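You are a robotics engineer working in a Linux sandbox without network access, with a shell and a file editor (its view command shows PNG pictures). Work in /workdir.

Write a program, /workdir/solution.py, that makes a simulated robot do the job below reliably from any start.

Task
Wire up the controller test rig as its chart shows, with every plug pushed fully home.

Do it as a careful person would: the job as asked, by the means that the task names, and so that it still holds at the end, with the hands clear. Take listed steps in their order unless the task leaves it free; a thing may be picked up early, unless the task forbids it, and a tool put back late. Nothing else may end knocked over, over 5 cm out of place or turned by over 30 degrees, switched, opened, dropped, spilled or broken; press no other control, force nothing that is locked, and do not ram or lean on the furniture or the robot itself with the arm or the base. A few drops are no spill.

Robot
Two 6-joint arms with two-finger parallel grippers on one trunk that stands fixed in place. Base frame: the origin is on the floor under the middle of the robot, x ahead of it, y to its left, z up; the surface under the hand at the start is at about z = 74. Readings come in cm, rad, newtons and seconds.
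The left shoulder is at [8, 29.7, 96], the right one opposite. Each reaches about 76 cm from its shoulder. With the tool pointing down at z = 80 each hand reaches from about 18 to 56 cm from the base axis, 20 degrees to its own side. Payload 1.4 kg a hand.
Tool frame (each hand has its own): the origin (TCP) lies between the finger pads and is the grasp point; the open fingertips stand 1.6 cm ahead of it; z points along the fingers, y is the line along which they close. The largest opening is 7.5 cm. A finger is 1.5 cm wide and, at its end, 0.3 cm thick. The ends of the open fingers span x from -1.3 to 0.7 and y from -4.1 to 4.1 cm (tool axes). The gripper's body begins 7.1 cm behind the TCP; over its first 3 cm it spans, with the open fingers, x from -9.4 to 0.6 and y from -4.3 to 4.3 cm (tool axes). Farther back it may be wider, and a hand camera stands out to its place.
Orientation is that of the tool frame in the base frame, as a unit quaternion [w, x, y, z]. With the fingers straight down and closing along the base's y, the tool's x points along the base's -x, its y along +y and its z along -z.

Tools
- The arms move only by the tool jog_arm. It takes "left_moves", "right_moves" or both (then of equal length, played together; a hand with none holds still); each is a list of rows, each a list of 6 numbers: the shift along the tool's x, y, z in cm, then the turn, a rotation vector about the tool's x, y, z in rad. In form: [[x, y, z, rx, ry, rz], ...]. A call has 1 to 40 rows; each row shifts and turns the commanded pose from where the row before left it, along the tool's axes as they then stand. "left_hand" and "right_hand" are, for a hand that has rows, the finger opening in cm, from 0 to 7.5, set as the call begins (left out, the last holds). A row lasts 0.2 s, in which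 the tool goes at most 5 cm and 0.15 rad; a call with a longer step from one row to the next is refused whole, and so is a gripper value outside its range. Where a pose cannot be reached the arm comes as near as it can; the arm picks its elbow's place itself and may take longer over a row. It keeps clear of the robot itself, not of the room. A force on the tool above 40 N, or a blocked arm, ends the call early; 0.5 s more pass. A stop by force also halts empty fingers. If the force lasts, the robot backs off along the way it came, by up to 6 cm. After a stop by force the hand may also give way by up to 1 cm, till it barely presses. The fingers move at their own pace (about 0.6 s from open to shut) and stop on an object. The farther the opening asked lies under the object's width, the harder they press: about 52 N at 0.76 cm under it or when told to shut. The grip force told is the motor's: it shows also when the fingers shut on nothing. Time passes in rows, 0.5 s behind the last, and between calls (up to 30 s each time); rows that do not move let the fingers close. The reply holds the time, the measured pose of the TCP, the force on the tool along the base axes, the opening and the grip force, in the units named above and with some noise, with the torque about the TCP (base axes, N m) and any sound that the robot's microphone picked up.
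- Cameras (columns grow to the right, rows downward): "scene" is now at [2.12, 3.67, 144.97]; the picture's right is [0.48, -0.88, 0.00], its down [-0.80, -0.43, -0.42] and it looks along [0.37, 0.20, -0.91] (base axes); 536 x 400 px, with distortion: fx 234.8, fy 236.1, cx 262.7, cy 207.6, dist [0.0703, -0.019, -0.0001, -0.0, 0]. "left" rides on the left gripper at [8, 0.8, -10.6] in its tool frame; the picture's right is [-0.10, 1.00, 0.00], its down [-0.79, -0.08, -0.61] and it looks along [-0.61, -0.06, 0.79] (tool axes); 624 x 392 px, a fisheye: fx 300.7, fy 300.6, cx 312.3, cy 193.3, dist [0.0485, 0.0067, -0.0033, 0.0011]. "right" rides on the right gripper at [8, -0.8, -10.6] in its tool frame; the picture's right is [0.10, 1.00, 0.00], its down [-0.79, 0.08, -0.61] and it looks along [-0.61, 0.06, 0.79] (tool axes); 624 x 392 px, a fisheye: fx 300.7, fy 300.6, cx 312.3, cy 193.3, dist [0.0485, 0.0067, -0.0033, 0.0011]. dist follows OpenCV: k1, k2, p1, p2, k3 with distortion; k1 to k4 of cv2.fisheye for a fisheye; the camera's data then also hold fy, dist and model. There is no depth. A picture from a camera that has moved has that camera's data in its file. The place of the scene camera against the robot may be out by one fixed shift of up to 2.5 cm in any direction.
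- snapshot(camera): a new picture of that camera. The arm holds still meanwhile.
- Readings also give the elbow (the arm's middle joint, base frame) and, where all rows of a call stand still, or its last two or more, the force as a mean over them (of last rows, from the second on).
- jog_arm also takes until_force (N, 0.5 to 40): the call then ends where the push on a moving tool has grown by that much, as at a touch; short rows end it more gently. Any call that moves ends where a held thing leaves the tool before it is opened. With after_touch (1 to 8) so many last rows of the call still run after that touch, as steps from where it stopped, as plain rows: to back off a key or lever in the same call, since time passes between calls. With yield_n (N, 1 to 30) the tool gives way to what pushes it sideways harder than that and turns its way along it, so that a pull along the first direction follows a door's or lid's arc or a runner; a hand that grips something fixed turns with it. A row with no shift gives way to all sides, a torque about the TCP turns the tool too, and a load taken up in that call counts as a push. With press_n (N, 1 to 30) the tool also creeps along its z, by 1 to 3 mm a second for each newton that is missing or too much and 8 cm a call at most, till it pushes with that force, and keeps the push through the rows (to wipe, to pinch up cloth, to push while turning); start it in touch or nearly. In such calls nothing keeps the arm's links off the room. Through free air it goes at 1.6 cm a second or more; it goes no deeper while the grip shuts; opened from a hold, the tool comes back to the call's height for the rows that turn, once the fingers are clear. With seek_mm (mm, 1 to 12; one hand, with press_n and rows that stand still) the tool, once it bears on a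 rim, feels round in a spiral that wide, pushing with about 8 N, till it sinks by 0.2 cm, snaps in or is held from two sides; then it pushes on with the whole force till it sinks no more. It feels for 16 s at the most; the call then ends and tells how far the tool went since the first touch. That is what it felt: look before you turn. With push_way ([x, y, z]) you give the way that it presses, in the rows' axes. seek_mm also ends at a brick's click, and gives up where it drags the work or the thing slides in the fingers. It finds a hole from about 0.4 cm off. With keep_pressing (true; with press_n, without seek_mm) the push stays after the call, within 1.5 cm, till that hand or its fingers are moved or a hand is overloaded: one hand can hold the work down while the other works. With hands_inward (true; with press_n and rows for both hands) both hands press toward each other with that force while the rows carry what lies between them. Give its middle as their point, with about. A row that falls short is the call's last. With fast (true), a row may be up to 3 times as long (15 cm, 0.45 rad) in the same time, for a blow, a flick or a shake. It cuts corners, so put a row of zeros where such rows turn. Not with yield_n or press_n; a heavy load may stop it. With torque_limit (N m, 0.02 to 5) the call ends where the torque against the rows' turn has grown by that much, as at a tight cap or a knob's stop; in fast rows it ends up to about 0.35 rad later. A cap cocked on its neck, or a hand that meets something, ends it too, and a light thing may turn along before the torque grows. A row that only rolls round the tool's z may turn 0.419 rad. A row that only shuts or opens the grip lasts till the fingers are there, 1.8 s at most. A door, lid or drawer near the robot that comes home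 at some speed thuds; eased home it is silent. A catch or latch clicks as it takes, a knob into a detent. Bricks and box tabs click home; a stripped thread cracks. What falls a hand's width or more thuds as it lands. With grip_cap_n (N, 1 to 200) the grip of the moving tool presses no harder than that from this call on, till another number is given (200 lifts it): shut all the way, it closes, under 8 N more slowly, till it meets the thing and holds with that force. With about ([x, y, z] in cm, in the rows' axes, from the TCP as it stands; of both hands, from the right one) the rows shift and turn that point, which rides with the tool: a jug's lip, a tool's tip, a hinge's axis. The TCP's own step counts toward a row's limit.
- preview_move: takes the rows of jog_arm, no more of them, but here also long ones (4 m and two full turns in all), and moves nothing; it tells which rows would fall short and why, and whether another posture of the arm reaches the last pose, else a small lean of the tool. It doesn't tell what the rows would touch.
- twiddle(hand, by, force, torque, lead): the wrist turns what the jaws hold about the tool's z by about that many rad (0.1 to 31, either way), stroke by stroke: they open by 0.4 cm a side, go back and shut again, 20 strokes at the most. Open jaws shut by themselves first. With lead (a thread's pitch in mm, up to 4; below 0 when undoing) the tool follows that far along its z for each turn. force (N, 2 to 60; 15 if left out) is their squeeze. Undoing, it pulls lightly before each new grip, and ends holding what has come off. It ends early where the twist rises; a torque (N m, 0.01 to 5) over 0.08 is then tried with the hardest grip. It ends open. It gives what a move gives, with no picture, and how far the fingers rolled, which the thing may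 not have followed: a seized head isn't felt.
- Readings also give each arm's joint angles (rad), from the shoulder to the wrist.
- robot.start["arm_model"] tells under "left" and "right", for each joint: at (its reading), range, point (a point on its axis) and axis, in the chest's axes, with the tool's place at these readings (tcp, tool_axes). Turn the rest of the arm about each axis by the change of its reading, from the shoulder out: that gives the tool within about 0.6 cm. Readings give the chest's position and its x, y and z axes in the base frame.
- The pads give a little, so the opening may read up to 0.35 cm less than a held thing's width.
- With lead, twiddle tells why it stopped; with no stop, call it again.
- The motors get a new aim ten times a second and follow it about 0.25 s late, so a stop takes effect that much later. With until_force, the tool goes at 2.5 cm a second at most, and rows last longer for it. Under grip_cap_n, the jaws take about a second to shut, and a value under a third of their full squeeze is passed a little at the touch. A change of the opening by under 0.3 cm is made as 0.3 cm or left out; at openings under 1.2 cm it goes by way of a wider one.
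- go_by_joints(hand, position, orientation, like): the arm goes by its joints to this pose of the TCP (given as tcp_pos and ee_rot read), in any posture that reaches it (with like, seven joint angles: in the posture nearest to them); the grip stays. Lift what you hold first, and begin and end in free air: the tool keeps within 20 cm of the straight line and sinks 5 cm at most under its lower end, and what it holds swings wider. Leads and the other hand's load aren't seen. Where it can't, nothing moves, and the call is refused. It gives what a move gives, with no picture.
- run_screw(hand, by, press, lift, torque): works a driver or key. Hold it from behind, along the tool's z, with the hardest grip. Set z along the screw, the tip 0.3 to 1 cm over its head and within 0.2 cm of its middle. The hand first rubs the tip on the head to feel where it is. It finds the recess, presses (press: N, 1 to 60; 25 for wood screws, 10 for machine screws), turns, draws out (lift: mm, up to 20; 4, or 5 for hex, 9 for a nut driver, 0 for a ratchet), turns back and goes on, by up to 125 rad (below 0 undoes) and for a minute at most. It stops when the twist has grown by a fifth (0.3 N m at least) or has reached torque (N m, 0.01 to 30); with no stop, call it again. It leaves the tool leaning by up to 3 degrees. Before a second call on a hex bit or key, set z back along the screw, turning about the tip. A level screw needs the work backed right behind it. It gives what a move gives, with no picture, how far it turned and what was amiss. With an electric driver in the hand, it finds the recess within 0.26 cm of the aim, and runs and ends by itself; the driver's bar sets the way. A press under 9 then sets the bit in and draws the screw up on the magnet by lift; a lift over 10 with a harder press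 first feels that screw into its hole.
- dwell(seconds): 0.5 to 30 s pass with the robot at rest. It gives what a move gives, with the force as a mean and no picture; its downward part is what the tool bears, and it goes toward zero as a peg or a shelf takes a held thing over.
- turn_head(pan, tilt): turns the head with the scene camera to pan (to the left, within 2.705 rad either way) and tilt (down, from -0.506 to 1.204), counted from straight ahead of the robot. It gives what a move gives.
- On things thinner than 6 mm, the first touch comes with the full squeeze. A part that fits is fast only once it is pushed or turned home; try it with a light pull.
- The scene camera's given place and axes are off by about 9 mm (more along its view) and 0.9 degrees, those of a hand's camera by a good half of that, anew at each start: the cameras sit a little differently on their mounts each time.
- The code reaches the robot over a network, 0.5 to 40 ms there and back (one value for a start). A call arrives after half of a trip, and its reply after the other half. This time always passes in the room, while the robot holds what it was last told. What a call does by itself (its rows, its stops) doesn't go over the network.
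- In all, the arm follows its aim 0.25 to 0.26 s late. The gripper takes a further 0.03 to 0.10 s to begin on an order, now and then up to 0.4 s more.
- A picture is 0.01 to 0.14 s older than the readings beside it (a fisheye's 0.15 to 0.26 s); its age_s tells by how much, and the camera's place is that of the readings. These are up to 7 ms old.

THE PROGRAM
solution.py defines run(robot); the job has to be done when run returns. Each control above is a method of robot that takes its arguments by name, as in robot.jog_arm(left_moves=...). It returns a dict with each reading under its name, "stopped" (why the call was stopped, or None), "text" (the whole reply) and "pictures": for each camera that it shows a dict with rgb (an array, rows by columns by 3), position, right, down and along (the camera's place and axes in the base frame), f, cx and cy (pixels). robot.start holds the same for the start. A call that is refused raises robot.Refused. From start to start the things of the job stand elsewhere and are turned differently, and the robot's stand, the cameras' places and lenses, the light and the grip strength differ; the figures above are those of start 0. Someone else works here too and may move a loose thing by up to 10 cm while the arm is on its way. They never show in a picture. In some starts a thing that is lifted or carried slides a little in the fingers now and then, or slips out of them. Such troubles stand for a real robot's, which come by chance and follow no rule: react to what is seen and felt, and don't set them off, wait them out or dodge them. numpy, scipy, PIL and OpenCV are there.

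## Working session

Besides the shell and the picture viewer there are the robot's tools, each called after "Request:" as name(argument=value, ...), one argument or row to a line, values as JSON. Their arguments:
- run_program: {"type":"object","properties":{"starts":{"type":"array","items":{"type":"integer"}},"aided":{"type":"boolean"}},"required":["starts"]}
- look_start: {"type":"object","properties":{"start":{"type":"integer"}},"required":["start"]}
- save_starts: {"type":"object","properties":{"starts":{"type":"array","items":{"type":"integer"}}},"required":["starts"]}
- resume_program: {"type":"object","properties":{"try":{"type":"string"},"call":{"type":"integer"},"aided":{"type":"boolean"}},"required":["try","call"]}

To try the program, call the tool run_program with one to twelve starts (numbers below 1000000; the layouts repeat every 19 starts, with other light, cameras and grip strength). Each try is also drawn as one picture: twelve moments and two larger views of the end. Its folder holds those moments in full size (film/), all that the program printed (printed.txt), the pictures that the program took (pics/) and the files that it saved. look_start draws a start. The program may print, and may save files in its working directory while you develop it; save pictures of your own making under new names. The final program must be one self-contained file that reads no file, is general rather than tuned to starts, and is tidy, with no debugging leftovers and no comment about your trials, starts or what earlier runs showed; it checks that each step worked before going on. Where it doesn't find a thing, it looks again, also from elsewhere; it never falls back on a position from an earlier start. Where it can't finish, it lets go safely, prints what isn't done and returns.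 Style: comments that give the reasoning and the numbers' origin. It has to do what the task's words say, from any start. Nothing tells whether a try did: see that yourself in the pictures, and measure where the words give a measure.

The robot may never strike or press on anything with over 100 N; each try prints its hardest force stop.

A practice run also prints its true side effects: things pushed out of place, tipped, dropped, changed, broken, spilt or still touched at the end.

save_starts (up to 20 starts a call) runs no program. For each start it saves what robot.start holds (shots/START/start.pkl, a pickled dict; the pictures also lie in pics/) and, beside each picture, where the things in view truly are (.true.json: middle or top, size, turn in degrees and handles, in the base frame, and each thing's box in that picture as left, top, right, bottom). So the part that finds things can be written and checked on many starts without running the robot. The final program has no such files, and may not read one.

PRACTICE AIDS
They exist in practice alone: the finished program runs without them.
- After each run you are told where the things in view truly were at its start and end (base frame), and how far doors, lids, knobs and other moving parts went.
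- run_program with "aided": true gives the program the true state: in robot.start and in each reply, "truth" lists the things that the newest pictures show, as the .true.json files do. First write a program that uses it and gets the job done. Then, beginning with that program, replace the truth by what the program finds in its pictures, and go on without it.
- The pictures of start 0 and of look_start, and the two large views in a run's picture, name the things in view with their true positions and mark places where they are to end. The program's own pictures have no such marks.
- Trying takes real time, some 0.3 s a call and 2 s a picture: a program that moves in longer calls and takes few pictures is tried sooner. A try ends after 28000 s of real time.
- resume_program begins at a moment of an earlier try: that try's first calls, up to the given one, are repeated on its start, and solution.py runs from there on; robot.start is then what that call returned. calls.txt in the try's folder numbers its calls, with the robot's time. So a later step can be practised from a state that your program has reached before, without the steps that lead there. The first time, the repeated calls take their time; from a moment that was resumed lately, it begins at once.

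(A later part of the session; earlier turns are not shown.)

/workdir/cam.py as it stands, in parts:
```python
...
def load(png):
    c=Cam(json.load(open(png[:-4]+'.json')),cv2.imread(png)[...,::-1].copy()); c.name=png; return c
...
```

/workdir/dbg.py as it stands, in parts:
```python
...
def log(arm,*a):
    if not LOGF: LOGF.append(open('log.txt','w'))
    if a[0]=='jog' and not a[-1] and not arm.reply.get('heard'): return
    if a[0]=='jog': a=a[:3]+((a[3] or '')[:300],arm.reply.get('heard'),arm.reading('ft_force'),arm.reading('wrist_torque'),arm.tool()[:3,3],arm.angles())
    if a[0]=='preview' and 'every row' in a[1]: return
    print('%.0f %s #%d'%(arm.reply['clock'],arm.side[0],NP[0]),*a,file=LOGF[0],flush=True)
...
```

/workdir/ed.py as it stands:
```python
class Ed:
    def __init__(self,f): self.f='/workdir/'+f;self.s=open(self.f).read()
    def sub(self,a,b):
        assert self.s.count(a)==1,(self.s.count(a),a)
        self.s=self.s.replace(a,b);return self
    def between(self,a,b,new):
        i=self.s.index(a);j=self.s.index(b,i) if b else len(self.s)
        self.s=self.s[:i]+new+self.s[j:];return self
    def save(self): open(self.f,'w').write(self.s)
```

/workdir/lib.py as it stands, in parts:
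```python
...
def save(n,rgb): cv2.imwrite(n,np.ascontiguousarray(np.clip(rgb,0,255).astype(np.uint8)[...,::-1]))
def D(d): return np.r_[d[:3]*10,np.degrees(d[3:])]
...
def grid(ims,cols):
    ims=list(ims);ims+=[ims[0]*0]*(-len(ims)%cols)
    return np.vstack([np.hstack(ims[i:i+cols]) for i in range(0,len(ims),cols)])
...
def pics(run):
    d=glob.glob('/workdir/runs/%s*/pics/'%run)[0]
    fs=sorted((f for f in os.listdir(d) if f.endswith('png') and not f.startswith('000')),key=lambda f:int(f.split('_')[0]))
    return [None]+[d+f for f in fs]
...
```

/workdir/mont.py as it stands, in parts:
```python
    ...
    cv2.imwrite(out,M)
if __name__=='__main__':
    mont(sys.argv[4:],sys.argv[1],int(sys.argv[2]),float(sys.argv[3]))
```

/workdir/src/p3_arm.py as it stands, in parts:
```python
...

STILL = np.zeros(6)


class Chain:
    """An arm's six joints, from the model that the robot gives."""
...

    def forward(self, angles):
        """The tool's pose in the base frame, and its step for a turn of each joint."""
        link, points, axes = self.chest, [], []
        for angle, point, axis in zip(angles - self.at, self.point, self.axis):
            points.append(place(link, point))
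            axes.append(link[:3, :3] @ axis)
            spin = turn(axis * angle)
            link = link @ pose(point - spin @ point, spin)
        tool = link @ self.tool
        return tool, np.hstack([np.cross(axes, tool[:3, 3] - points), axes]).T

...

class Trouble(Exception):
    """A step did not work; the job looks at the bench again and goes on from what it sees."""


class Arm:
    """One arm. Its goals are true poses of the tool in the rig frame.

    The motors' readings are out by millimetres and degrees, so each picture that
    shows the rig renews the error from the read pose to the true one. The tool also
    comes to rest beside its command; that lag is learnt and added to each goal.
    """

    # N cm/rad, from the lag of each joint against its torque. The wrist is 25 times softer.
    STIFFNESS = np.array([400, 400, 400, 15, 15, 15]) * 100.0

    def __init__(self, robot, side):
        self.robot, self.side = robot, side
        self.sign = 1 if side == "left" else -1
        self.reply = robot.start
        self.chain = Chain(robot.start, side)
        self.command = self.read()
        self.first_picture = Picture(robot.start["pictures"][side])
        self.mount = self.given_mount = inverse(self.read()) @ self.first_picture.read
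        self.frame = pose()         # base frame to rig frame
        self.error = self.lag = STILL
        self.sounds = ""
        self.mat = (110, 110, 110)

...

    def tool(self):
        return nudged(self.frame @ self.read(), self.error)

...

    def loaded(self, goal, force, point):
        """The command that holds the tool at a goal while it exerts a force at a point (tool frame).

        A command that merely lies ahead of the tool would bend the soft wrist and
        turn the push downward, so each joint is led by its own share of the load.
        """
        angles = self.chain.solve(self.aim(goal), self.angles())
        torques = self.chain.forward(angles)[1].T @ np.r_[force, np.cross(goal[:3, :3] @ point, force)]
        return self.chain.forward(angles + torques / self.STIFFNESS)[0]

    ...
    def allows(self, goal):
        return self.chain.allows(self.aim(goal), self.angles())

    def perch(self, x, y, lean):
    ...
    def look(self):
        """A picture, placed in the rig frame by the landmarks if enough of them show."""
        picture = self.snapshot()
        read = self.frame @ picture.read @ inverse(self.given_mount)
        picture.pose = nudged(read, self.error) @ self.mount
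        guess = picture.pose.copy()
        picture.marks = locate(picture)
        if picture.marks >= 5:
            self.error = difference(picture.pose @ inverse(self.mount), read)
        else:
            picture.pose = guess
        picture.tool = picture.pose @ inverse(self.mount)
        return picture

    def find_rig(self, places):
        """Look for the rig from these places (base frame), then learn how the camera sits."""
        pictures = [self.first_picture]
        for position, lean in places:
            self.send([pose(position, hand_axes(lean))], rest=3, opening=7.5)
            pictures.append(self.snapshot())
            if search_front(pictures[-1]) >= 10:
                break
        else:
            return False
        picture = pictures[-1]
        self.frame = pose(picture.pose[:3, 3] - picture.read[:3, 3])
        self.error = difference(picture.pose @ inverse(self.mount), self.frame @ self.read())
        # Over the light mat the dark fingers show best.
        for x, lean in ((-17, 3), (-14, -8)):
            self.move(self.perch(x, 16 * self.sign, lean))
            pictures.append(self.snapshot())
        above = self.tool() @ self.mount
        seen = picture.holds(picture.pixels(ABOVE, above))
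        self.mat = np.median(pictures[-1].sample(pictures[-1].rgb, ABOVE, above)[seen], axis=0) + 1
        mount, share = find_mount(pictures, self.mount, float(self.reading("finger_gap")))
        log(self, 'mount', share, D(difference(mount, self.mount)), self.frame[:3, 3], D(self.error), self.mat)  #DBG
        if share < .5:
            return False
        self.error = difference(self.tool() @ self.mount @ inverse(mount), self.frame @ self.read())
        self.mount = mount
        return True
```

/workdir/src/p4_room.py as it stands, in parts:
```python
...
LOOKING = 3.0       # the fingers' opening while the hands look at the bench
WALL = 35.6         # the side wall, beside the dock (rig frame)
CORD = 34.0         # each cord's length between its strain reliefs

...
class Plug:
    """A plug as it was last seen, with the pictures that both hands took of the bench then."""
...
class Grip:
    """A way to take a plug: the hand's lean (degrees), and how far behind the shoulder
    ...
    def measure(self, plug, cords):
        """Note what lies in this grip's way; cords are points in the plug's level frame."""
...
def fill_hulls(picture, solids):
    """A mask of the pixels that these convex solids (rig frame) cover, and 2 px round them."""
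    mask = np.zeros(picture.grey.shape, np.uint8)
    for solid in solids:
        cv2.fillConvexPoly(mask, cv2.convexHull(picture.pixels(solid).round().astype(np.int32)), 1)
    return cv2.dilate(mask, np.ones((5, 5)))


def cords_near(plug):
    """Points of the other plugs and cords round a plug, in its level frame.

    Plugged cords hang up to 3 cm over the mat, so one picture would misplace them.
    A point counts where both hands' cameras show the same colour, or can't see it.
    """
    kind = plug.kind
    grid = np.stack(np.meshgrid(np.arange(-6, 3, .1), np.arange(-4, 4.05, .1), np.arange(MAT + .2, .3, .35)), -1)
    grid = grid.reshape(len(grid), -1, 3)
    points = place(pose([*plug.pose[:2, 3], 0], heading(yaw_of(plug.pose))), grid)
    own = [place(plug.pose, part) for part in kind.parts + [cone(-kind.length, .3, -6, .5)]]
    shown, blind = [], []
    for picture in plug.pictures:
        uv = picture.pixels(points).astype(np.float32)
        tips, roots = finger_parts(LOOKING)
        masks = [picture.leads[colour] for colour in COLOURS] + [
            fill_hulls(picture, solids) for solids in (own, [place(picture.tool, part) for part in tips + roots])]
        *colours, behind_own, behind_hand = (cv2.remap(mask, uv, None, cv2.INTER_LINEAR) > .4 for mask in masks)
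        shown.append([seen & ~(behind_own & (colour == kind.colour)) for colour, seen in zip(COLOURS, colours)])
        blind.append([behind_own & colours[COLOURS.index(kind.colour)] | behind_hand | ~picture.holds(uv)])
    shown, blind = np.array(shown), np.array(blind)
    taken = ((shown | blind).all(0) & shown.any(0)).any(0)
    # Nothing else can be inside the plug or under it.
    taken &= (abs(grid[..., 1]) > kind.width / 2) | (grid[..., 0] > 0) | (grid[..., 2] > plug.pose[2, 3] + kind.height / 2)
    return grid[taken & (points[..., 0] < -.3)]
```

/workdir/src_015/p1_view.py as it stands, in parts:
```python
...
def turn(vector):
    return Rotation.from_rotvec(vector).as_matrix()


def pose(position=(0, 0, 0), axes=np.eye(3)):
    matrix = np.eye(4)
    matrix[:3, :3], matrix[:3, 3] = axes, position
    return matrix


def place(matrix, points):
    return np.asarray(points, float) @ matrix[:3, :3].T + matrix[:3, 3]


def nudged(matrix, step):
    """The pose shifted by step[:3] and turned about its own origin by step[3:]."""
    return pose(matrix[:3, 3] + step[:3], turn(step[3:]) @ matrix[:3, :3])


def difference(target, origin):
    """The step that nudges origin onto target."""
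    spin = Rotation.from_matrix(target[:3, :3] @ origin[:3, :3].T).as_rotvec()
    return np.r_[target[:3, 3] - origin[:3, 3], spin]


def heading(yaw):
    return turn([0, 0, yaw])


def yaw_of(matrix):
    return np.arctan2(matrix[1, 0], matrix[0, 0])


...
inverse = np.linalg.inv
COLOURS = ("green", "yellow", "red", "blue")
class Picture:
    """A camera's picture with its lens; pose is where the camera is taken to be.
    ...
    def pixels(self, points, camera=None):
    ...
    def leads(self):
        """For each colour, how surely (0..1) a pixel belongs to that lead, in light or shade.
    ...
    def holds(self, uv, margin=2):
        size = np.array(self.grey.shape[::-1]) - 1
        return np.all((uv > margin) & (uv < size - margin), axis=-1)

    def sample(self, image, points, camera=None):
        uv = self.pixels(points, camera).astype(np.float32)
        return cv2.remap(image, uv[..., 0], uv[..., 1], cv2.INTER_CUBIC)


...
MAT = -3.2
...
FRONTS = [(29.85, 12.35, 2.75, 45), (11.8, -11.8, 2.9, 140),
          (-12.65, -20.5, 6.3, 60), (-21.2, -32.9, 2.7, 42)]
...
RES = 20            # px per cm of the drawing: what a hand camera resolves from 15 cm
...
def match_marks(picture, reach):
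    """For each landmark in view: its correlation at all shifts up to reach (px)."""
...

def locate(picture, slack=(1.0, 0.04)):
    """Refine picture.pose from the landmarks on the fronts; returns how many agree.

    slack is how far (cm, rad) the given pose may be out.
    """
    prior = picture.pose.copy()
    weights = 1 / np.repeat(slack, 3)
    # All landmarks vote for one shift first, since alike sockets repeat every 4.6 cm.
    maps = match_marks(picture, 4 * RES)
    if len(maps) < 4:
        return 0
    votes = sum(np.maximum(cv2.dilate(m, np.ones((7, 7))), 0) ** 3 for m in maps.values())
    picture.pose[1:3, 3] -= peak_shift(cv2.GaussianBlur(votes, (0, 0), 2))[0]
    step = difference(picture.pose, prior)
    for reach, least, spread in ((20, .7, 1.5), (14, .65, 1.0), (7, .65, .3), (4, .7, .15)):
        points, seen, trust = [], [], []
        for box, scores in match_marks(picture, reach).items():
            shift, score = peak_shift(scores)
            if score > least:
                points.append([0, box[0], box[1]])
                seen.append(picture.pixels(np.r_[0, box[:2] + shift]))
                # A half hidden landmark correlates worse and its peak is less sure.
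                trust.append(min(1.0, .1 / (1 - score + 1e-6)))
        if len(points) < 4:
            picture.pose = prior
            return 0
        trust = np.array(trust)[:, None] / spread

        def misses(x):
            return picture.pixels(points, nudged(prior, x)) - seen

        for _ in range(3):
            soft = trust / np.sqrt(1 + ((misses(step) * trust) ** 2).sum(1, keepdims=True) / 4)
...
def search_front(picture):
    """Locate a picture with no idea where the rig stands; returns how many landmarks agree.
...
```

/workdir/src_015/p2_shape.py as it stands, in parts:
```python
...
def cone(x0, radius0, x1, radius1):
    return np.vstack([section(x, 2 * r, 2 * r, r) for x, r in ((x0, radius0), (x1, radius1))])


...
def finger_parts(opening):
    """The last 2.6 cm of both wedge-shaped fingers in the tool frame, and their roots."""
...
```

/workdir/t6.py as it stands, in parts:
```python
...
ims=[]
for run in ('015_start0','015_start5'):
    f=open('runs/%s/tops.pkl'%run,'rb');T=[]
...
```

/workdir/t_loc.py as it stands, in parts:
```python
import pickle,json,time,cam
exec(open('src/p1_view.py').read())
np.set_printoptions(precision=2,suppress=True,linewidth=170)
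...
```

Request:
resume_program(
  try="017_start3",
  call=23,
)

```text
start 3: the program ran to its end; ended at 40 s after 4 calls; force stops 0; side effects: none; picture: runs/018_start3/film.png
truly, at the start (base frame, cm): green lead middle [30.4, 39.5, 74.2]; green audio plug middle [41.0, 45.1, 74.5], turned -85.0 degrees; green audio plug middle [41.9, 36.0, 74.5], turned -85.0 degrees; yellow lead middle [26.2, 18.5, 74.2]; yellow slim data plug middle [35.3, 25.8, 74.5], turned -75.0 degrees; yellow wide data plug middle [37.9, 17.0, 74.5], turned -75.0 degrees; red lead middle [31.0, 4.9, 74.2]; red barrel plug middle [41.7, 9.2, 74.6], turned -88.0 degrees; red barrel plug middle [42.0, 0.0, 74.6], turned -88.0 degrees; blue lead middle [28.3, -11.1, 74.2]; blue video plug middle [35.0, -1.4, 74.6], turned -58.0 degrees; blue video plug middle [39.9, -9.2, 74.6], turned -58.0 degrees; door lever middle [8.9, 52.2, 102.1], turned to -0.0 degrees (shut 0.0, open 40.0); stick module carton middle [37.0, -28.6, 75.0], turned -90.0 degrees; battery carton middle [46.0, -28.6, 74.9], turned -90.0 degrees; spares box left side middle [29.0, -37.2, 74.1], turned to 0.0 degrees (shut 90.0, open 0.0)
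truly, at the end (base frame, cm): green lead middle [30.4, 39.5, 74.2]; green audio plug middle [41.0, 45.1, 74.5], turned -85.0 degrees; green audio plug middle [41.9, 36.0, 74.5], turned -85.0 degrees; yellow lead middle [26.2, 18.5, 74.2]; yellow slim data plug middle [35.3, 25.8, 74.5], turned -75.0 degrees; yellow wide data plug middle [37.9, 17.0, 74.5], turned -75.0 degrees; red lead middle [31.0, 4.9, 74.2]; red barrel plug middle [41.7, 9.2, 74.6], turned -88.0 degrees; red barrel plug middle [42.0, 0.0, 74.6], turned -88.0 degrees; blue lead middle [28.3, -11.1, 74.2]; blue video plug middle [35.0, -1.4, 74.6], turned -58.0 degrees; blue video plug middle [39.9, -9.2, 74.6], turned -58.0 degrees; stick module carton middle [37.0, -28.6, 75.0], turned -90.0 degrees; battery carton middle [46.0, -28.6, 74.9], turned -90.0 degrees; spares box left back ear middle [37.3, -37.2, 74.1], turned to 0.0 degrees (shut 90.0, open 0.0); spares box left side middle [29.0, -37.2, 74.1], turned to 0.0 degrees (shut 90.0, open 0.0)
truly, parts that move: door lever turns from 0 (shut) to 40 (open) degrees: -0 at the start, -0 to -0 on the way, -0 at the end; spares box left side turns from 90 (shut) to 0 (open) degrees: 0 at the start, 0 to 0 on the way, 0 at the end; spares box left back ear turns from 90 (shut) to 0 (open) degrees: 0 at the start, 0 to 0 on the way, 0 at the end
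clock: 38.0
left_tcp_pos: [37.48, 44.13, 85.32]
left_ee_rot: [0.281, -0.057, 0.958, 0.004]
left_ft_force: [0.0, -0.4, -2.5]
left_wrist_torque: [0.02, -0.08, -0.03]
left_finger_gap: 2.62
left_grip_force: 0.0
left_joint angles: [-0.489, 0.117, 0.0, 2.29, 0.206, 1.353, -0.309]
left_elbow: [10.5, 32.4, 122.23]
right_tcp_pos: [33.71, -25.9, 97.32]
right_ee_rot: [0.041, 0.006, 0.999, -0.011]
right_ft_force: [0.8, -0.5, 0.2]
right_wrist_torque: [-0.02, -0.03, 0.0]
right_finger_gap: 3.0
right_grip_force: 0.0
right_joint angles: [0.143, 0.124, 0.0, 1.71, 1.229, 1.604, 0.154]
right_elbow: [11.2, -29.2,
```

```bash
cd /workdir && ls runs/018_start3/pics; python -c "
from lib import *
import glob
a=[cv2.imread(f)[...,::-1] for f in sorted(glob.glob('runs/018_start3/pics/*.png'))[-3:]]
a=[cv2.resize(x,(780,500),interpolation=cv2.INTER_CUBIC) for x in a]
save('v/a.png',grid(a,2))"
```

```text
030_left.json
030_left.png
032_scene.json
032_scene.png
033_right.json
033_right.png
```

View /workdir/v/a.png

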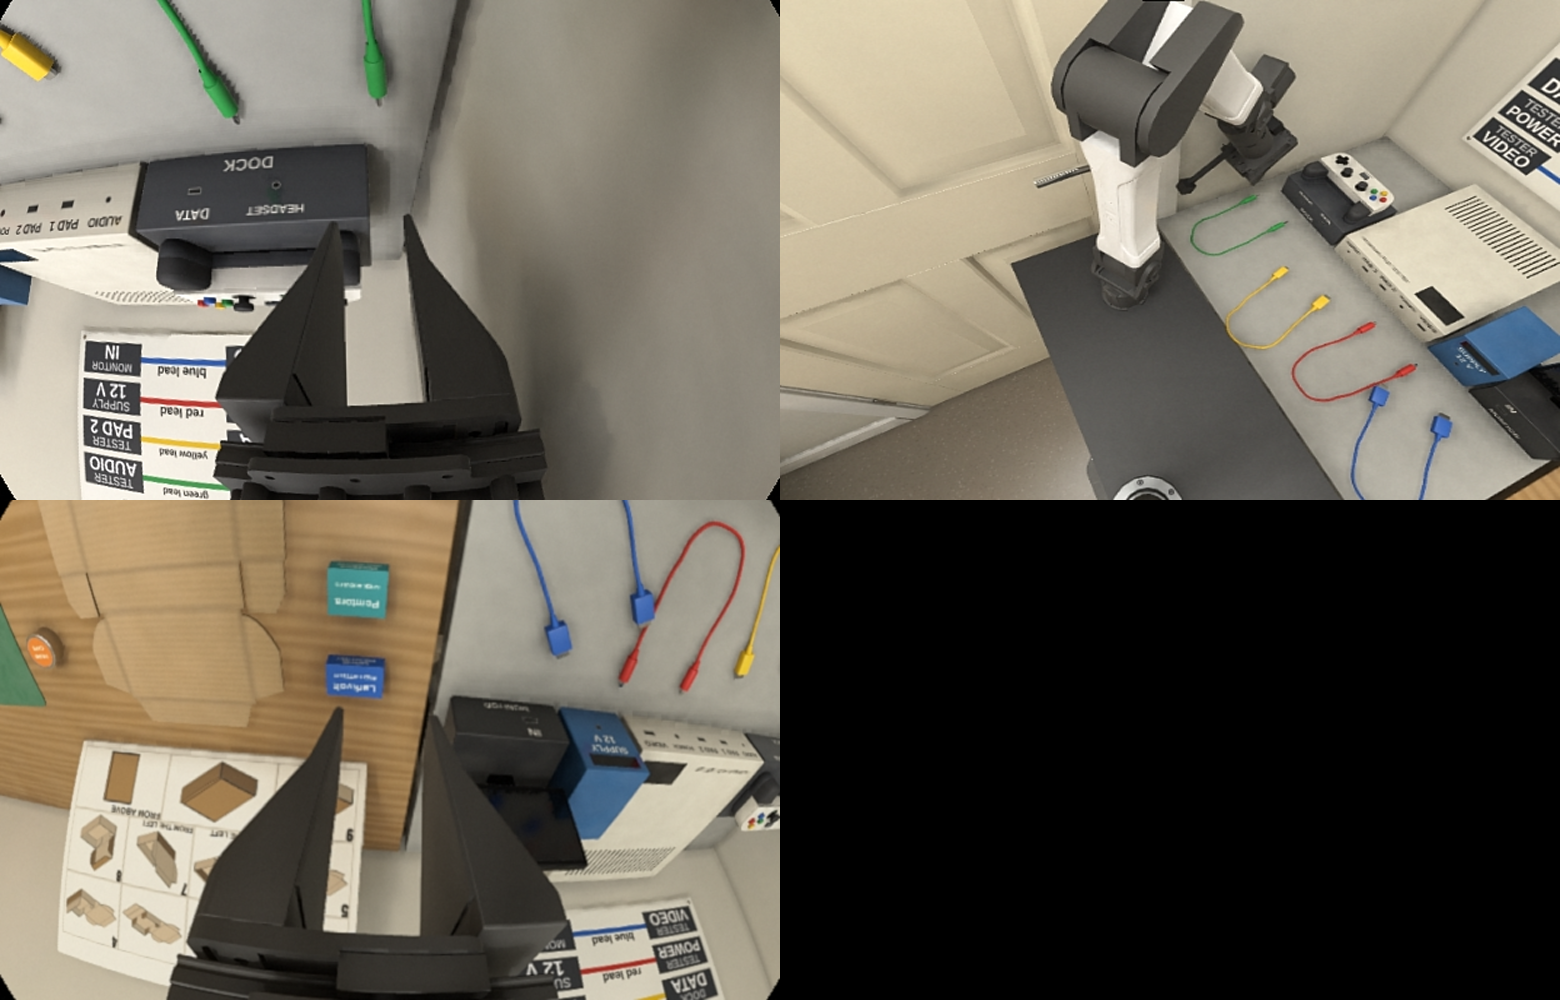

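```bash
cd /workdir && cat > t10.py <<'EOF'
from lib import *
for n in range(19):
    T=json.load(open(glob.glob('shots/%d/pics/*scene.true.json'%n)[0]))['things']
    off={1:(0,5),6:(0,5),12:(0,10),4:(5,10),7:(0,-10)}.get(n,(0,0))
    P=sorted([(t['centre'][1]-14.5-off[1],t['centre'][0]-47.6-off[0],t['yaw']+90,t['name'].split()[0]) for t in T if t['name'].endswith('plug')])
    print(n,'L y%.1f x%.1f %+.0f %s'%P[-1],' R y%.1f x%.1f %+.0f %s'%P[0])
S=pickle.load(open('shots/3/start.pkl','rb'));c=Chain(S,'left')
print(c.at,c.point,c.axis,c.tool,sep='\n')
EOF
python t10.py
```

```text
0 L y25.1 x-11.9 +17 green  R y-24.0 x-13.2 -1 blue
1 L y17.5 x-12.2 +11 green  R y-26.2 x-11.7 +11 blue
2 L y24.5 x-12.7 +38 green  R y-27.3 x-7.2 +5 blue
3 L y30.6 x-6.6 +5 green  R y-23.7 x-7.7 +32 blue
4 L y16.1 x-14.7 +36 green  R y-27.6 x-6.0 +21 blue
5 L y19.4 x-10.7 -14 green  R y-23.2 x-7.6 -12 blue
6 L y24.4 x-8.3 +11 green  R y-27.5 x-4.7 +13 blue
7 L y21.9 x-10.9 -35 green  R y-24.2 x-12.5 -16 blue
8 L y31.0 x-6.6 +13 green  R y-26.8 x-7.0 +7 blue
9 L y26.4 x-12.7 +39 green  R y-25.1 x-6.1 -3 blue
10 L y24.5 x-13.4 +5 green  R y-16.1 x-10.8 +32 blue
11 L y23.2 x-15.2 +29 green  R y-29.8 x-6.0 +19 blue
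12 L y25.0 x-8.7 +27 green  R y-23.9 x-4.0 +3 blue
13 L y25.8 x-10.8 -8 green  R y-24.3 x-9.3 +15 blue
14 L y27.8 x-4.1 -13 green  R y-25.9 x-6.5 +26 blue
15 L y16.7 x-14.4 +22 green  R y-26.4 x-6.0 -7 blue
16 L y25.1 x-5.5 -32 green  R y-29.1 x-8.3 +23 blue
17 L y23.1 x-11.2 +6 green  R y-29.7 x-8.4 -22 blue
18 L y22.8 x-11.4 +1 green  R y-28.0 x-5.5 +0 blue
[-0.09  0.1   1.71  1.32  1.56 -0.1 ]
[[ 6.   30.   -4.09]
 [ 7.99 30.18  0.  ]
 [10.65 30.43 26.26]
 [35.77 32.77 26.15]
 [39.75 33.14 18.78]
 [35.85 32.75 15.22]]
[[ 0.    0.   -1.  ]
 [-0.09  1.    0.  ]
 [-0.09  1.    0.  ]
 [-0.09  1.    0.  ]
 [ 1.    0.09  0.01]
 [-0.01  0.01  1.  ]]
[[-1.    0.01  0.01 31.56]
 [ 0.01  1.   -0.01 32.71]
 [-0.01 -0.01 -1.    2.09]
 [ 0.    0.    0.    1.  ]]
```

```bash
cd /workdir && cat > t11.py <<'EOF'
from lib import *
for run in ('017_start0','017_start1','017_start2','017_start3','015_start5','015_start8'):
    f=open('runs/%s/tops.pkl'%run,'rb');t=pickle.load(f);fs=pics(run)
    for k in (0,1):
        d=json.load(open(fs[t['n']-1+k][:-4]+'.json'));d['rgb']=cv2.imread(fs[t['n']-1+k])[...,::-1];p=Picture(d,t['mats'][k]);p.pose=t['pics'][k][0]
        sup=np.median(p.sample(p.rgb,np.array([[[0,y,z] for y in np.linspace(-19.5,-13.5,8)] for z in (-2.5,-1.5,-1)])).reshape(-1,3),0)
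        pl=[np.median(p.sample(p.rgb,place(w,np.array([[[x,y,.6] for x in (-.6,-1.3,-2)] for y in (-.4,0,.4)]))).reshape(-1,3),0) for n,w,_ in t['plugs'] if n=='video']
        print(run,k,sup.round(),*[x.round() for x in pl])
im=cv2.imread(pics('017_start3')[50])[::-1,::-1,::-1].astype(float)
for v in range(180,240,4): print(v,im[v,312:320].mean(0).round(),end='; ')
EOF
python t11.py
```

```text
017_start0 0 [40. 58. 79.] [ 58.  95. 174.] [ 61. 107. 197.]
017_start0 1 [39. 59. 85.] [ 86. 123. 214.] [ 98. 141. 243.]
017_start1 0 [36. 51. 71.] [ 50.  80. 152.] [ 55.  89. 170.]
017_start1 1 [29. 46. 69.] [ 60.  89. 157.] [ 65.  98. 176.]
017_start2 0 [32. 47. 67.] [ 45.  75. 145.] [ 51.  87. 168.]
017_start2 1 [30. 49. 72.] [ 56.  87. 165.] [ 64. 104. 193.]
017_start3 0 [ 49.  71. 100.] [ 68. 114. 213.] [ 73. 121. 226.]
017_start3 1 [37. 57. 84.] [ 73. 112. 200.] [ 66. 110. 205.]
015_start5 0 [43. 62. 89.] [ 66. 108. 198.] [ 54.  89. 167.]
015_start5 1 [40. 61. 88.] [ 76. 123. 223.] [ 55.  96. 181.]
015_start8 0 [49. 68. 95.] [ 75. 115. 203.] [ 79. 127. 231.]
015_start8 1 [33. 48. 71.] [ 60.  96. 183.] [ 72. 112. 205.]
180 [46. 65. 89.]; 184 [47. 62. 86.]; 188 [39. 56. 80.]; 192 [55. 66. 85.]; 196 [45. 54. 74.]; 200 [36. 44. 60.]; 204 [25. 33. 50.]; 208 [20. 30. 52.]; 212 [14. 31. 60.]; 216 [16. 32. 61.]; 220 [12. 28. 55.]; 224 [23. 44. 79.]; 228 [24. 45. 82.]; 232 [62. 76. 99.]; 236 [70. 80. 98.]; 
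```

```bash
cd /workdir && cat > tops.sh <<'EOF'
#!/bin/bash
# tops.sh RUN i j k ... : selected top views, 3 per row
python - "$@" <<'PY'
import cv2,sys,numpy as np,glob
ims=[]
for a in sys.argv[1:]:
    if 'start' in a: top=cv2.imread(glob.glob('/workdir/runs/%s/tops.png'%a)[0]);continue
    i=int(a);ims.append(top[i//3*306:i//3*306+280,i%3*666:i%3*666+666].copy());cv2.putText(ims[-1],a,(3,275),0,.6,(0,255,255),1)
ims+=[ims[0]*0]*(-len(ims)%3)
cv2.imwrite('/workdir/v/a.png',np.vstack([np.hstack(ims[i:i+3]) for i in range(0,len(ims),3)]))
PY
EOF
chmod +x tops.sh; ./tops.sh 017_start1 0 1 6 7 8 9 10 11 017_start2 0 3 8 9; grep -h -E "SURVEY" runs/017_start1/log.txt | tail -7 | cut -c1-120
```

```text
407 l #112 SURVEY 0 [17, 18] barrel(-6.7,-6.7,+21) wide(-8.8,3.8,-28) video(-10.5,-26.9,-44)
453 l #124 SURVEY 0 [15, 18] wide(-8.6,0.4,-40) barrel(-6.6,-6.7,+21) video(-10.5,-26.9,-44)
522 l #144 SURVEY 0 [15, 16] barrel(-6.1,-7.1,+18) wide(-8.6,0.4,-40)
561 l #156 SURVEY 0 [15, 16] barrel(-6.1,-7.1,+18) wide(-4.6,-0.3,-29)
632 l #176 SURVEY 0 [13, 15] barrel(-6.1,-7.1,+18)
673 l #188 SURVEY 0 [14, 15] barrel(-6.1,-16.2,-6)
755 l #211 SURVEY 1 [13, 13, 15, 11] 
```

View /workdir/v/a.png

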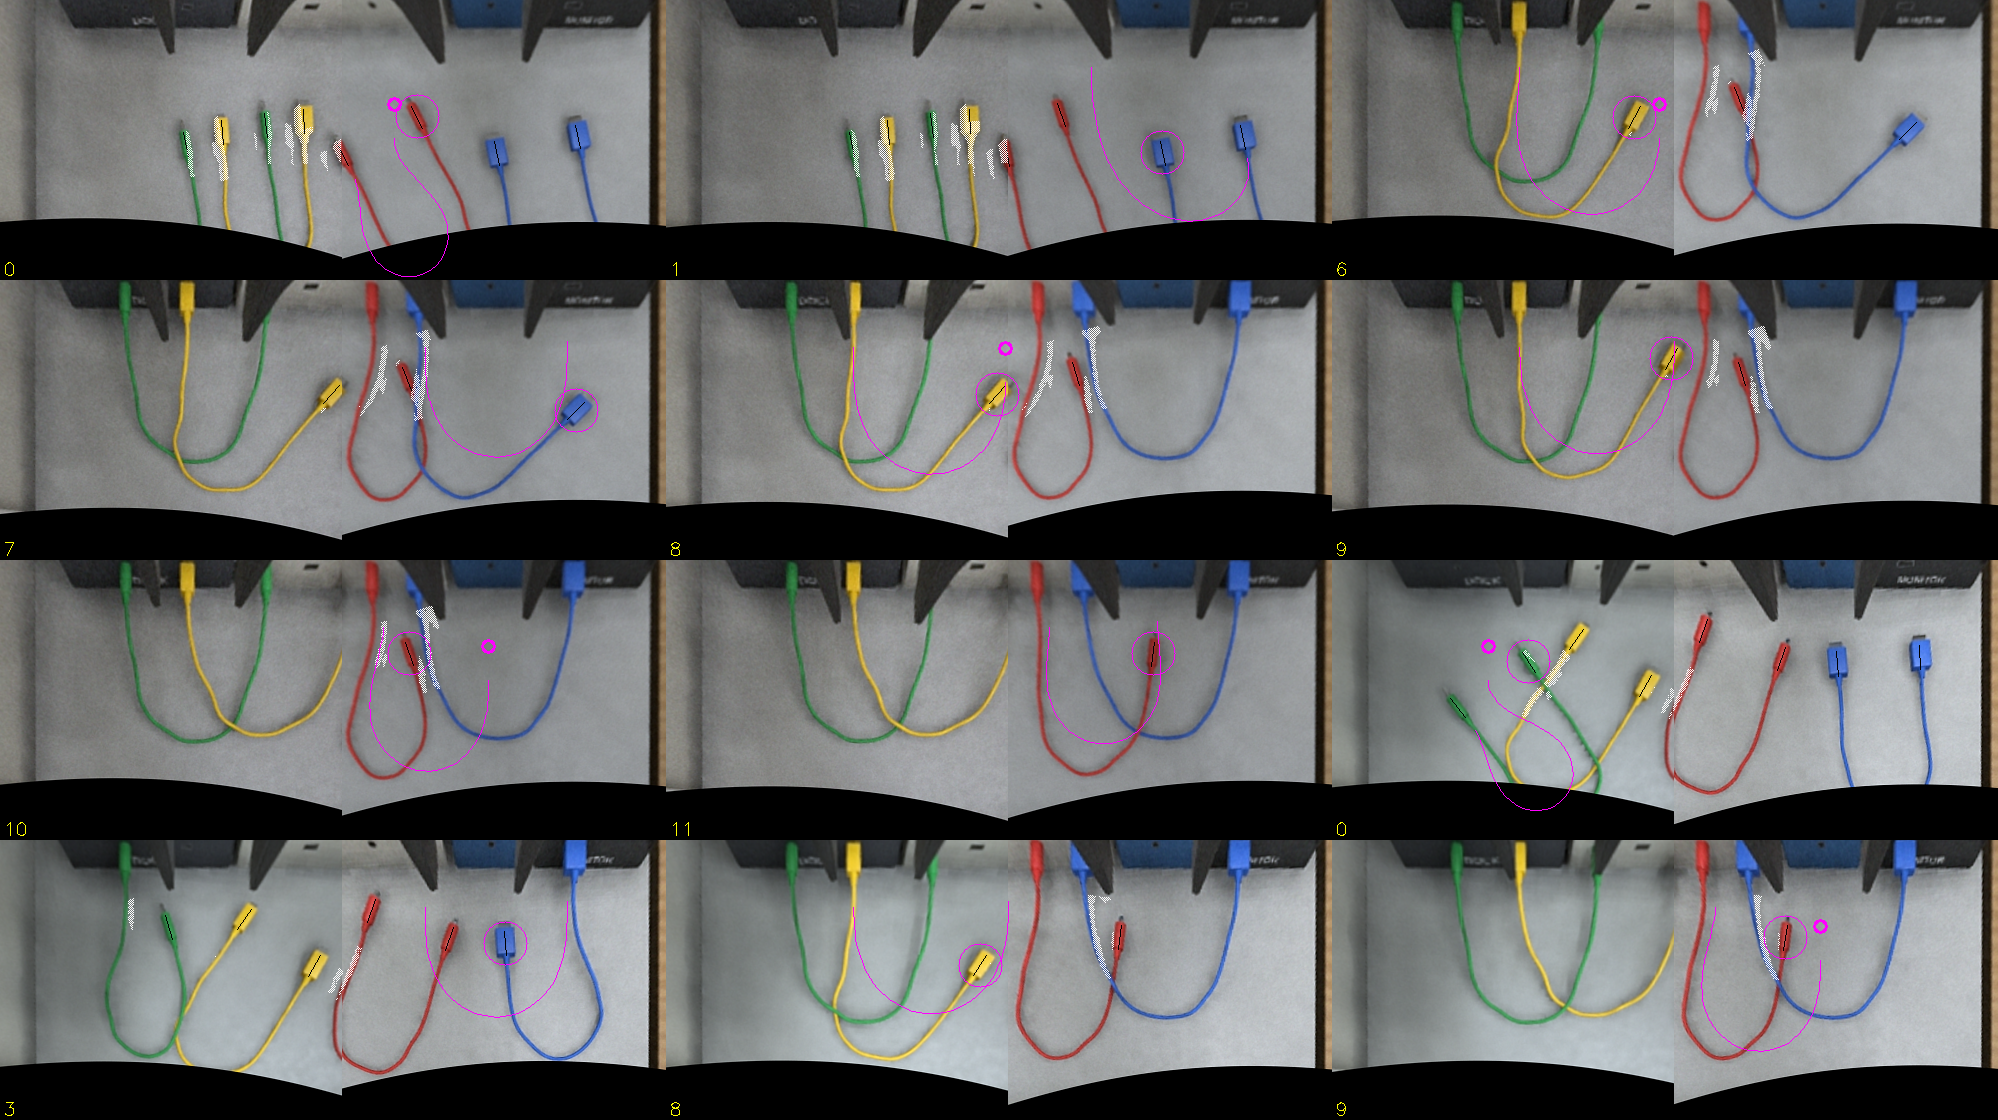

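```bash
cd /workdir && python - <<'EOF'
from ed import Ed
e=Ed('src/p1_view.py')
e.sub('''def locate(picture, slack=(1.0, 0.04)):''','''def locate(picture, slack):''')
e.sub('''    maps = match_marks(picture, 4 * RES)
    if len(maps) < 4:
''','''    maps = match_marks(picture, int(min(4, 3 * slack[0] + 90 * slack[1]) * RES))
    if len(maps) < 3:
''')
e.sub('''        if len(points) < 4:
''','''        if len(points) < 3:
''')
e.save()

e=Ed('src/p3_arm.py')
e.between('''    def forward(self''','''class Trouble''','''    def joints(self, angles):
        """The tool's pose, a point on each joint's axis and these axes, in the base frame."""
        link, points, axes = self.chest, [], []
        for spin, point, axis in zip(turn(self.axis * (angles - self.at)[:, None]), self.point, self.axis):
            points.append(place(link, point))
            axes.append(link[:3, :3] @ axis)
            link = link @ pose(point - spin @ point, spin)
        return link @ self.tool, np.array(points), np.array(axes)

    def forward(self, angles):
        """The tool's pose, and its step for a turn of each joint."""
        tool, points, axes = self.joints(angles)
        return tool, np.hstack([np.cross(axes, tool[:3, 3] - points), axes]).T

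    def solve(self, goal, angles):
        for _ in range(15):
            tool, slopes = self.forward(angles)
            step = np.linalg.lstsq(slopes, difference(goal, tool), 1e-4)[0]
            angles = angles + np.clip(step, -.4, .4)
            if abs(step).max() < 1e-3:
                break
        return angles

    def allows(self, goal, angles):
        """Whether these angles put the tool at the goal, and are 0.06 rad within their ranges."""
        return (abs(difference(goal, self.forward(angles)[0])).max() < .01
                and np.all(abs(angles - self.range.mean(1)) < np.ptp(self.range, axis=1) / 2 - .06))

    def wrist(self, angles):
        """The middles of the wrist's two motors, which stand out beside the hand when it is turned."""
        _, points, axes = self.joints(angles)
        return np.array([points[3], points[4] + 4 * axes[4] * np.sign(axes[4] @ (points[4] - points[5]))])


''')
e.sub('''    The motors' readings are out by millimetres and degrees, so each picture that
    shows the rig renews the error from the read pose to the true one. The tool also
    comes to rest beside its command; that lag is learnt and added to each goal.
''','''    The motors' readings are out by millimetres and degrees, mostly by a fixed offset
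    in each joint. Every picture that shows the rig refines these offsets; what they
    leave unexplained, about 1.5 mm, is taken from the last picture. The tool also
    comes to rest beside its command; that lag is learnt and added to each goal.
''')
e.sub('''        self.error = self.lag = STILL
''','''        self.offsets = np.zeros(12)     # of the six joints, then of the frame
        self.doubt = np.diag(np.repeat([.02, .08, 2, .01], 3) ** 2)
        self.residue = self.lag = STILL
''')
e.sub('''    STIFFNESS = np.array([400, 400, 400, 15, 15, 15]) * 100.0
''','''    STIFFNESS = np.array([400, 400, 400, 15, 15, 15]) * 100.0
    SCATTER = np.diag(np.repeat([.2, .007], 3) ** 2)    # of a located pose about the offsets' one
''')
e.between('''    def tool(self):''','''    def loaded''','''    def slopes(self, read):
        """The step from a read pose to the true one for each of the offsets."""
        return np.hstack([self.chain.forward(self.chain.solve(read, self.angles()))[1], np.eye(6)])

    def error(self, read):
        return self.slopes(read) @ self.offsets + self.residue

    def learn(self, picture):
        """Take in a located picture, as a Kalman filter does."""
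        read = picture.read @ inverse(self.given_mount)
        seen, slopes = difference(picture.pose @ inverse(self.mount), self.frame @ read), self.slopes(read)
        if picture.marks >= 8:
            gain = self.doubt @ slopes.T @ inverse(slopes @ self.doubt @ slopes.T + self.SCATTER)
            self.offsets = self.offsets + gain @ (seen - slopes @ self.offsets)
            self.doubt = self.doubt - gain @ slopes @ self.doubt
        self.residue = seen - slopes @ self.offsets

    def tool(self):
        return nudged(self.frame @ self.read(), self.error(self.read()))

    def aim(self, goal):
        """The command (base frame) that brings the tool to a goal."""
        read = true = inverse(self.frame) @ goal
        for _ in range(3):
            read = nudged(true, -self.error(read))
        return nudged(read, self.lag)

''')
e.sub('''        return self.chain.allows(self.aim(goal), self.angles())
''','''        """Whether the joints reach this pose, with the wrist's motors (3 cm in radius) off the wall."""
        command = self.aim(goal)
        angles = self.chain.solve(command, self.angles())
        wrist = place(goal @ inverse(command), self.chain.wrist(angles))
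        return self.chain.allows(command, angles) and wrist[:, 1].max() + 3 < WALL
''')
e.between('''        read = self.frame @ picture.read @ inverse(self.given_mount)''','''    def find_rig''','''        read = picture.read @ inverse(self.given_mount)
        picture.pose = guess = nudged(self.frame @ read, self.error(read)) @ self.mount
        picture.pose = guess.copy()
        slopes = self.slopes(read)
        slack = np.sqrt(np.diag(slopes @ self.doubt @ slopes.T + 3 * self.SCATTER)).reshape(2, 3).max(1)
        picture.marks = locate(picture, slack)
        # Three or four landmarks may be mistaken ones; they count if they bear the guess out.
        surprise = abs(difference(picture.pose, guess)) / np.repeat(slack, 3)
        log(self, 'look', picture.marks, D(difference(picture.pose @ inverse(self.mount), guess @ inverse(self.mount))), slack * [10, 57])  #DBG
        if picture.marks >= 5 or (picture.marks >= 3 and surprise.max() < 2.5):
            self.learn(picture)
        else:
            picture.pose = guess
        picture.tool = picture.pose @ inverse(self.mount)
        return picture

''')
e.sub('picture.pose = guess = nudged(','guess = nudged(')
e.sub('''            if search_front(pictures[-1]) >= 10:
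                break
''','''            pictures[-1].marks = search_front(pictures[-1])
            if pictures[-1].marks >= 10:
                break
''')
e.sub('''        self.error = difference(picture.pose @ inverse(self.mount), self.frame @ self.read())
        # Over''','''        # Over''')
e.sub('''self.frame[:3, 3], D(self.error), self.mat)''','''self.frame[:3, 3], self.mat)''')
e.sub('''        self.error = difference(self.tool() @ self.mount @ inverse(mount), self.frame @ self.read())
        self.mount = mount
''','''        self.mount = mount
        self.learn(picture)
''')
e.sub('STILL = np.zeros(6)\n','STILL = np.zeros(6)\nWALL = 35.6         # the side wall, beside the dock (rig frame)\n')
e.save()

e=Ed('src/p4_room.py')
e.sub('WALL = 35.6         # the side wall, beside the dock (rig frame)\n','')
e.between('''    own = [place(plug.pose''',None,'''    own = [place(plug.pose, part) for part in kind.parts + [cone(-kind.length, .3, -6, .5)]]
    low = grid[..., 2] < plug.pose[2, 3] + kind.height / 2
    others = [colour for colour in COLOURS if colour != kind.colour]
    shown, blind = [], []
    for picture in plug.pictures:
        uv = picture.pixels(points).astype(np.float32)
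        tips, roots = finger_parts(LOOKING)
        # The supply's blue front is no cord.
        masks = [picture.leads[colour] for colour in others] + [fill_hulls(picture, solids) for solids in (
            own, [place(picture.tool, part) for part in tips + roots], [SUPPLY])]
        *colours, behind_own, behind_hand, supply = (cv2.remap(mask, uv, None, cv2.INTER_LINEAR) > .4 for mask in masks)
        shown.append([seen & ~(supply & (colour == "blue")) for colour, seen in zip(others, colours)])
        blind.append([behind_own & low | behind_hand | supply | ~picture.holds(uv)])
    shown, blind = np.array(shown), np.array(blind)
    taken = ((shown | blind).all(0) & shown.any(0)).any(0)
    # Nothing else can be inside the plug or under it.
    taken &= (abs(grid[..., 1]) > kind.width / 2) | (grid[..., 0] > 0) | ~low
    return grid[taken & (points[..., 0] < -.3)]
''')
e.sub('''CORD = 34.0 ''','''SUPPLY = np.array([(x, y, z) for x in (0, 10) for y in FRONTS[2][:2] for z in (MAT, FRONTS[2][2])])
CORD = 34.0 ''')
e.save()
EOF
cat > t12.py <<'EOF'
from lib import *
def tops(run):
    f=open('runs/%s/tops.pkl'%run,'rb');T=[]
    try:
        while 1:T.append(pickle.load(f))
    except EOFError: return T
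def plugs_of(run,i):
    t=tops(run)[i];fs=pics(run);ps=[];n=len(t['pics'])
    for k in (0,1):
        f=fs[t['n']-n+1+k];d=json.load(open(f[:-4]+'.json'));d['rgb']=cv2.imread(f)[...,::-1];p=Picture(d,t['mats'][k]);p.pose,p.tool,p.marks=t['pics'][k];ps.append(p)
    return [Plug(n,w,ps,s) for n,w,s in t['plugs']],ps,t
if __name__=='__main__':
  ims=[]
  for run,i in (('017_start1',0),('017_start1',6),('017_start1',10),('017_start2',0),('017_start2',9),('015_start5',8),('015_start0',5)):
    P,ps,t=plugs_of(run,i)
    for pl in P:
        c=cords_near(pl);g=Grip(40,1.9);g.measure(pl,c)
        X,Y=np.meshgrid(3-np.arange(180)/20,4-np.arange(160)/20,indexing='ij');F=pose([*pl.pose[:2,3],0],heading(yaw_of(pl.pose)))
        p=min(ps,key=lambda p:abs(p.pose[1,3]-pl.pose[1,3]))
        im=np.clip(p.sample(p.rgb,place(F,np.stack([X,Y,0*X+MAT+.6],-1)))*140/p.level,0,255).astype(np.uint8).copy()
        for x,y,z in c: im[min(179,int((3-x)*20+.5)),min(159,int((4-y)*20+.5))]=255 if z>MAT+1.3 else 0
        cv2.putText(im,'%.1f %d %.1f'%(g.room,g.straddles,g.shed),(2,12),0,.45,(255,0,255),1);ims.append(im)
  save('v/a.png',grid(ims,10))
EOF
python t12.py
```

```text
(no output)
```

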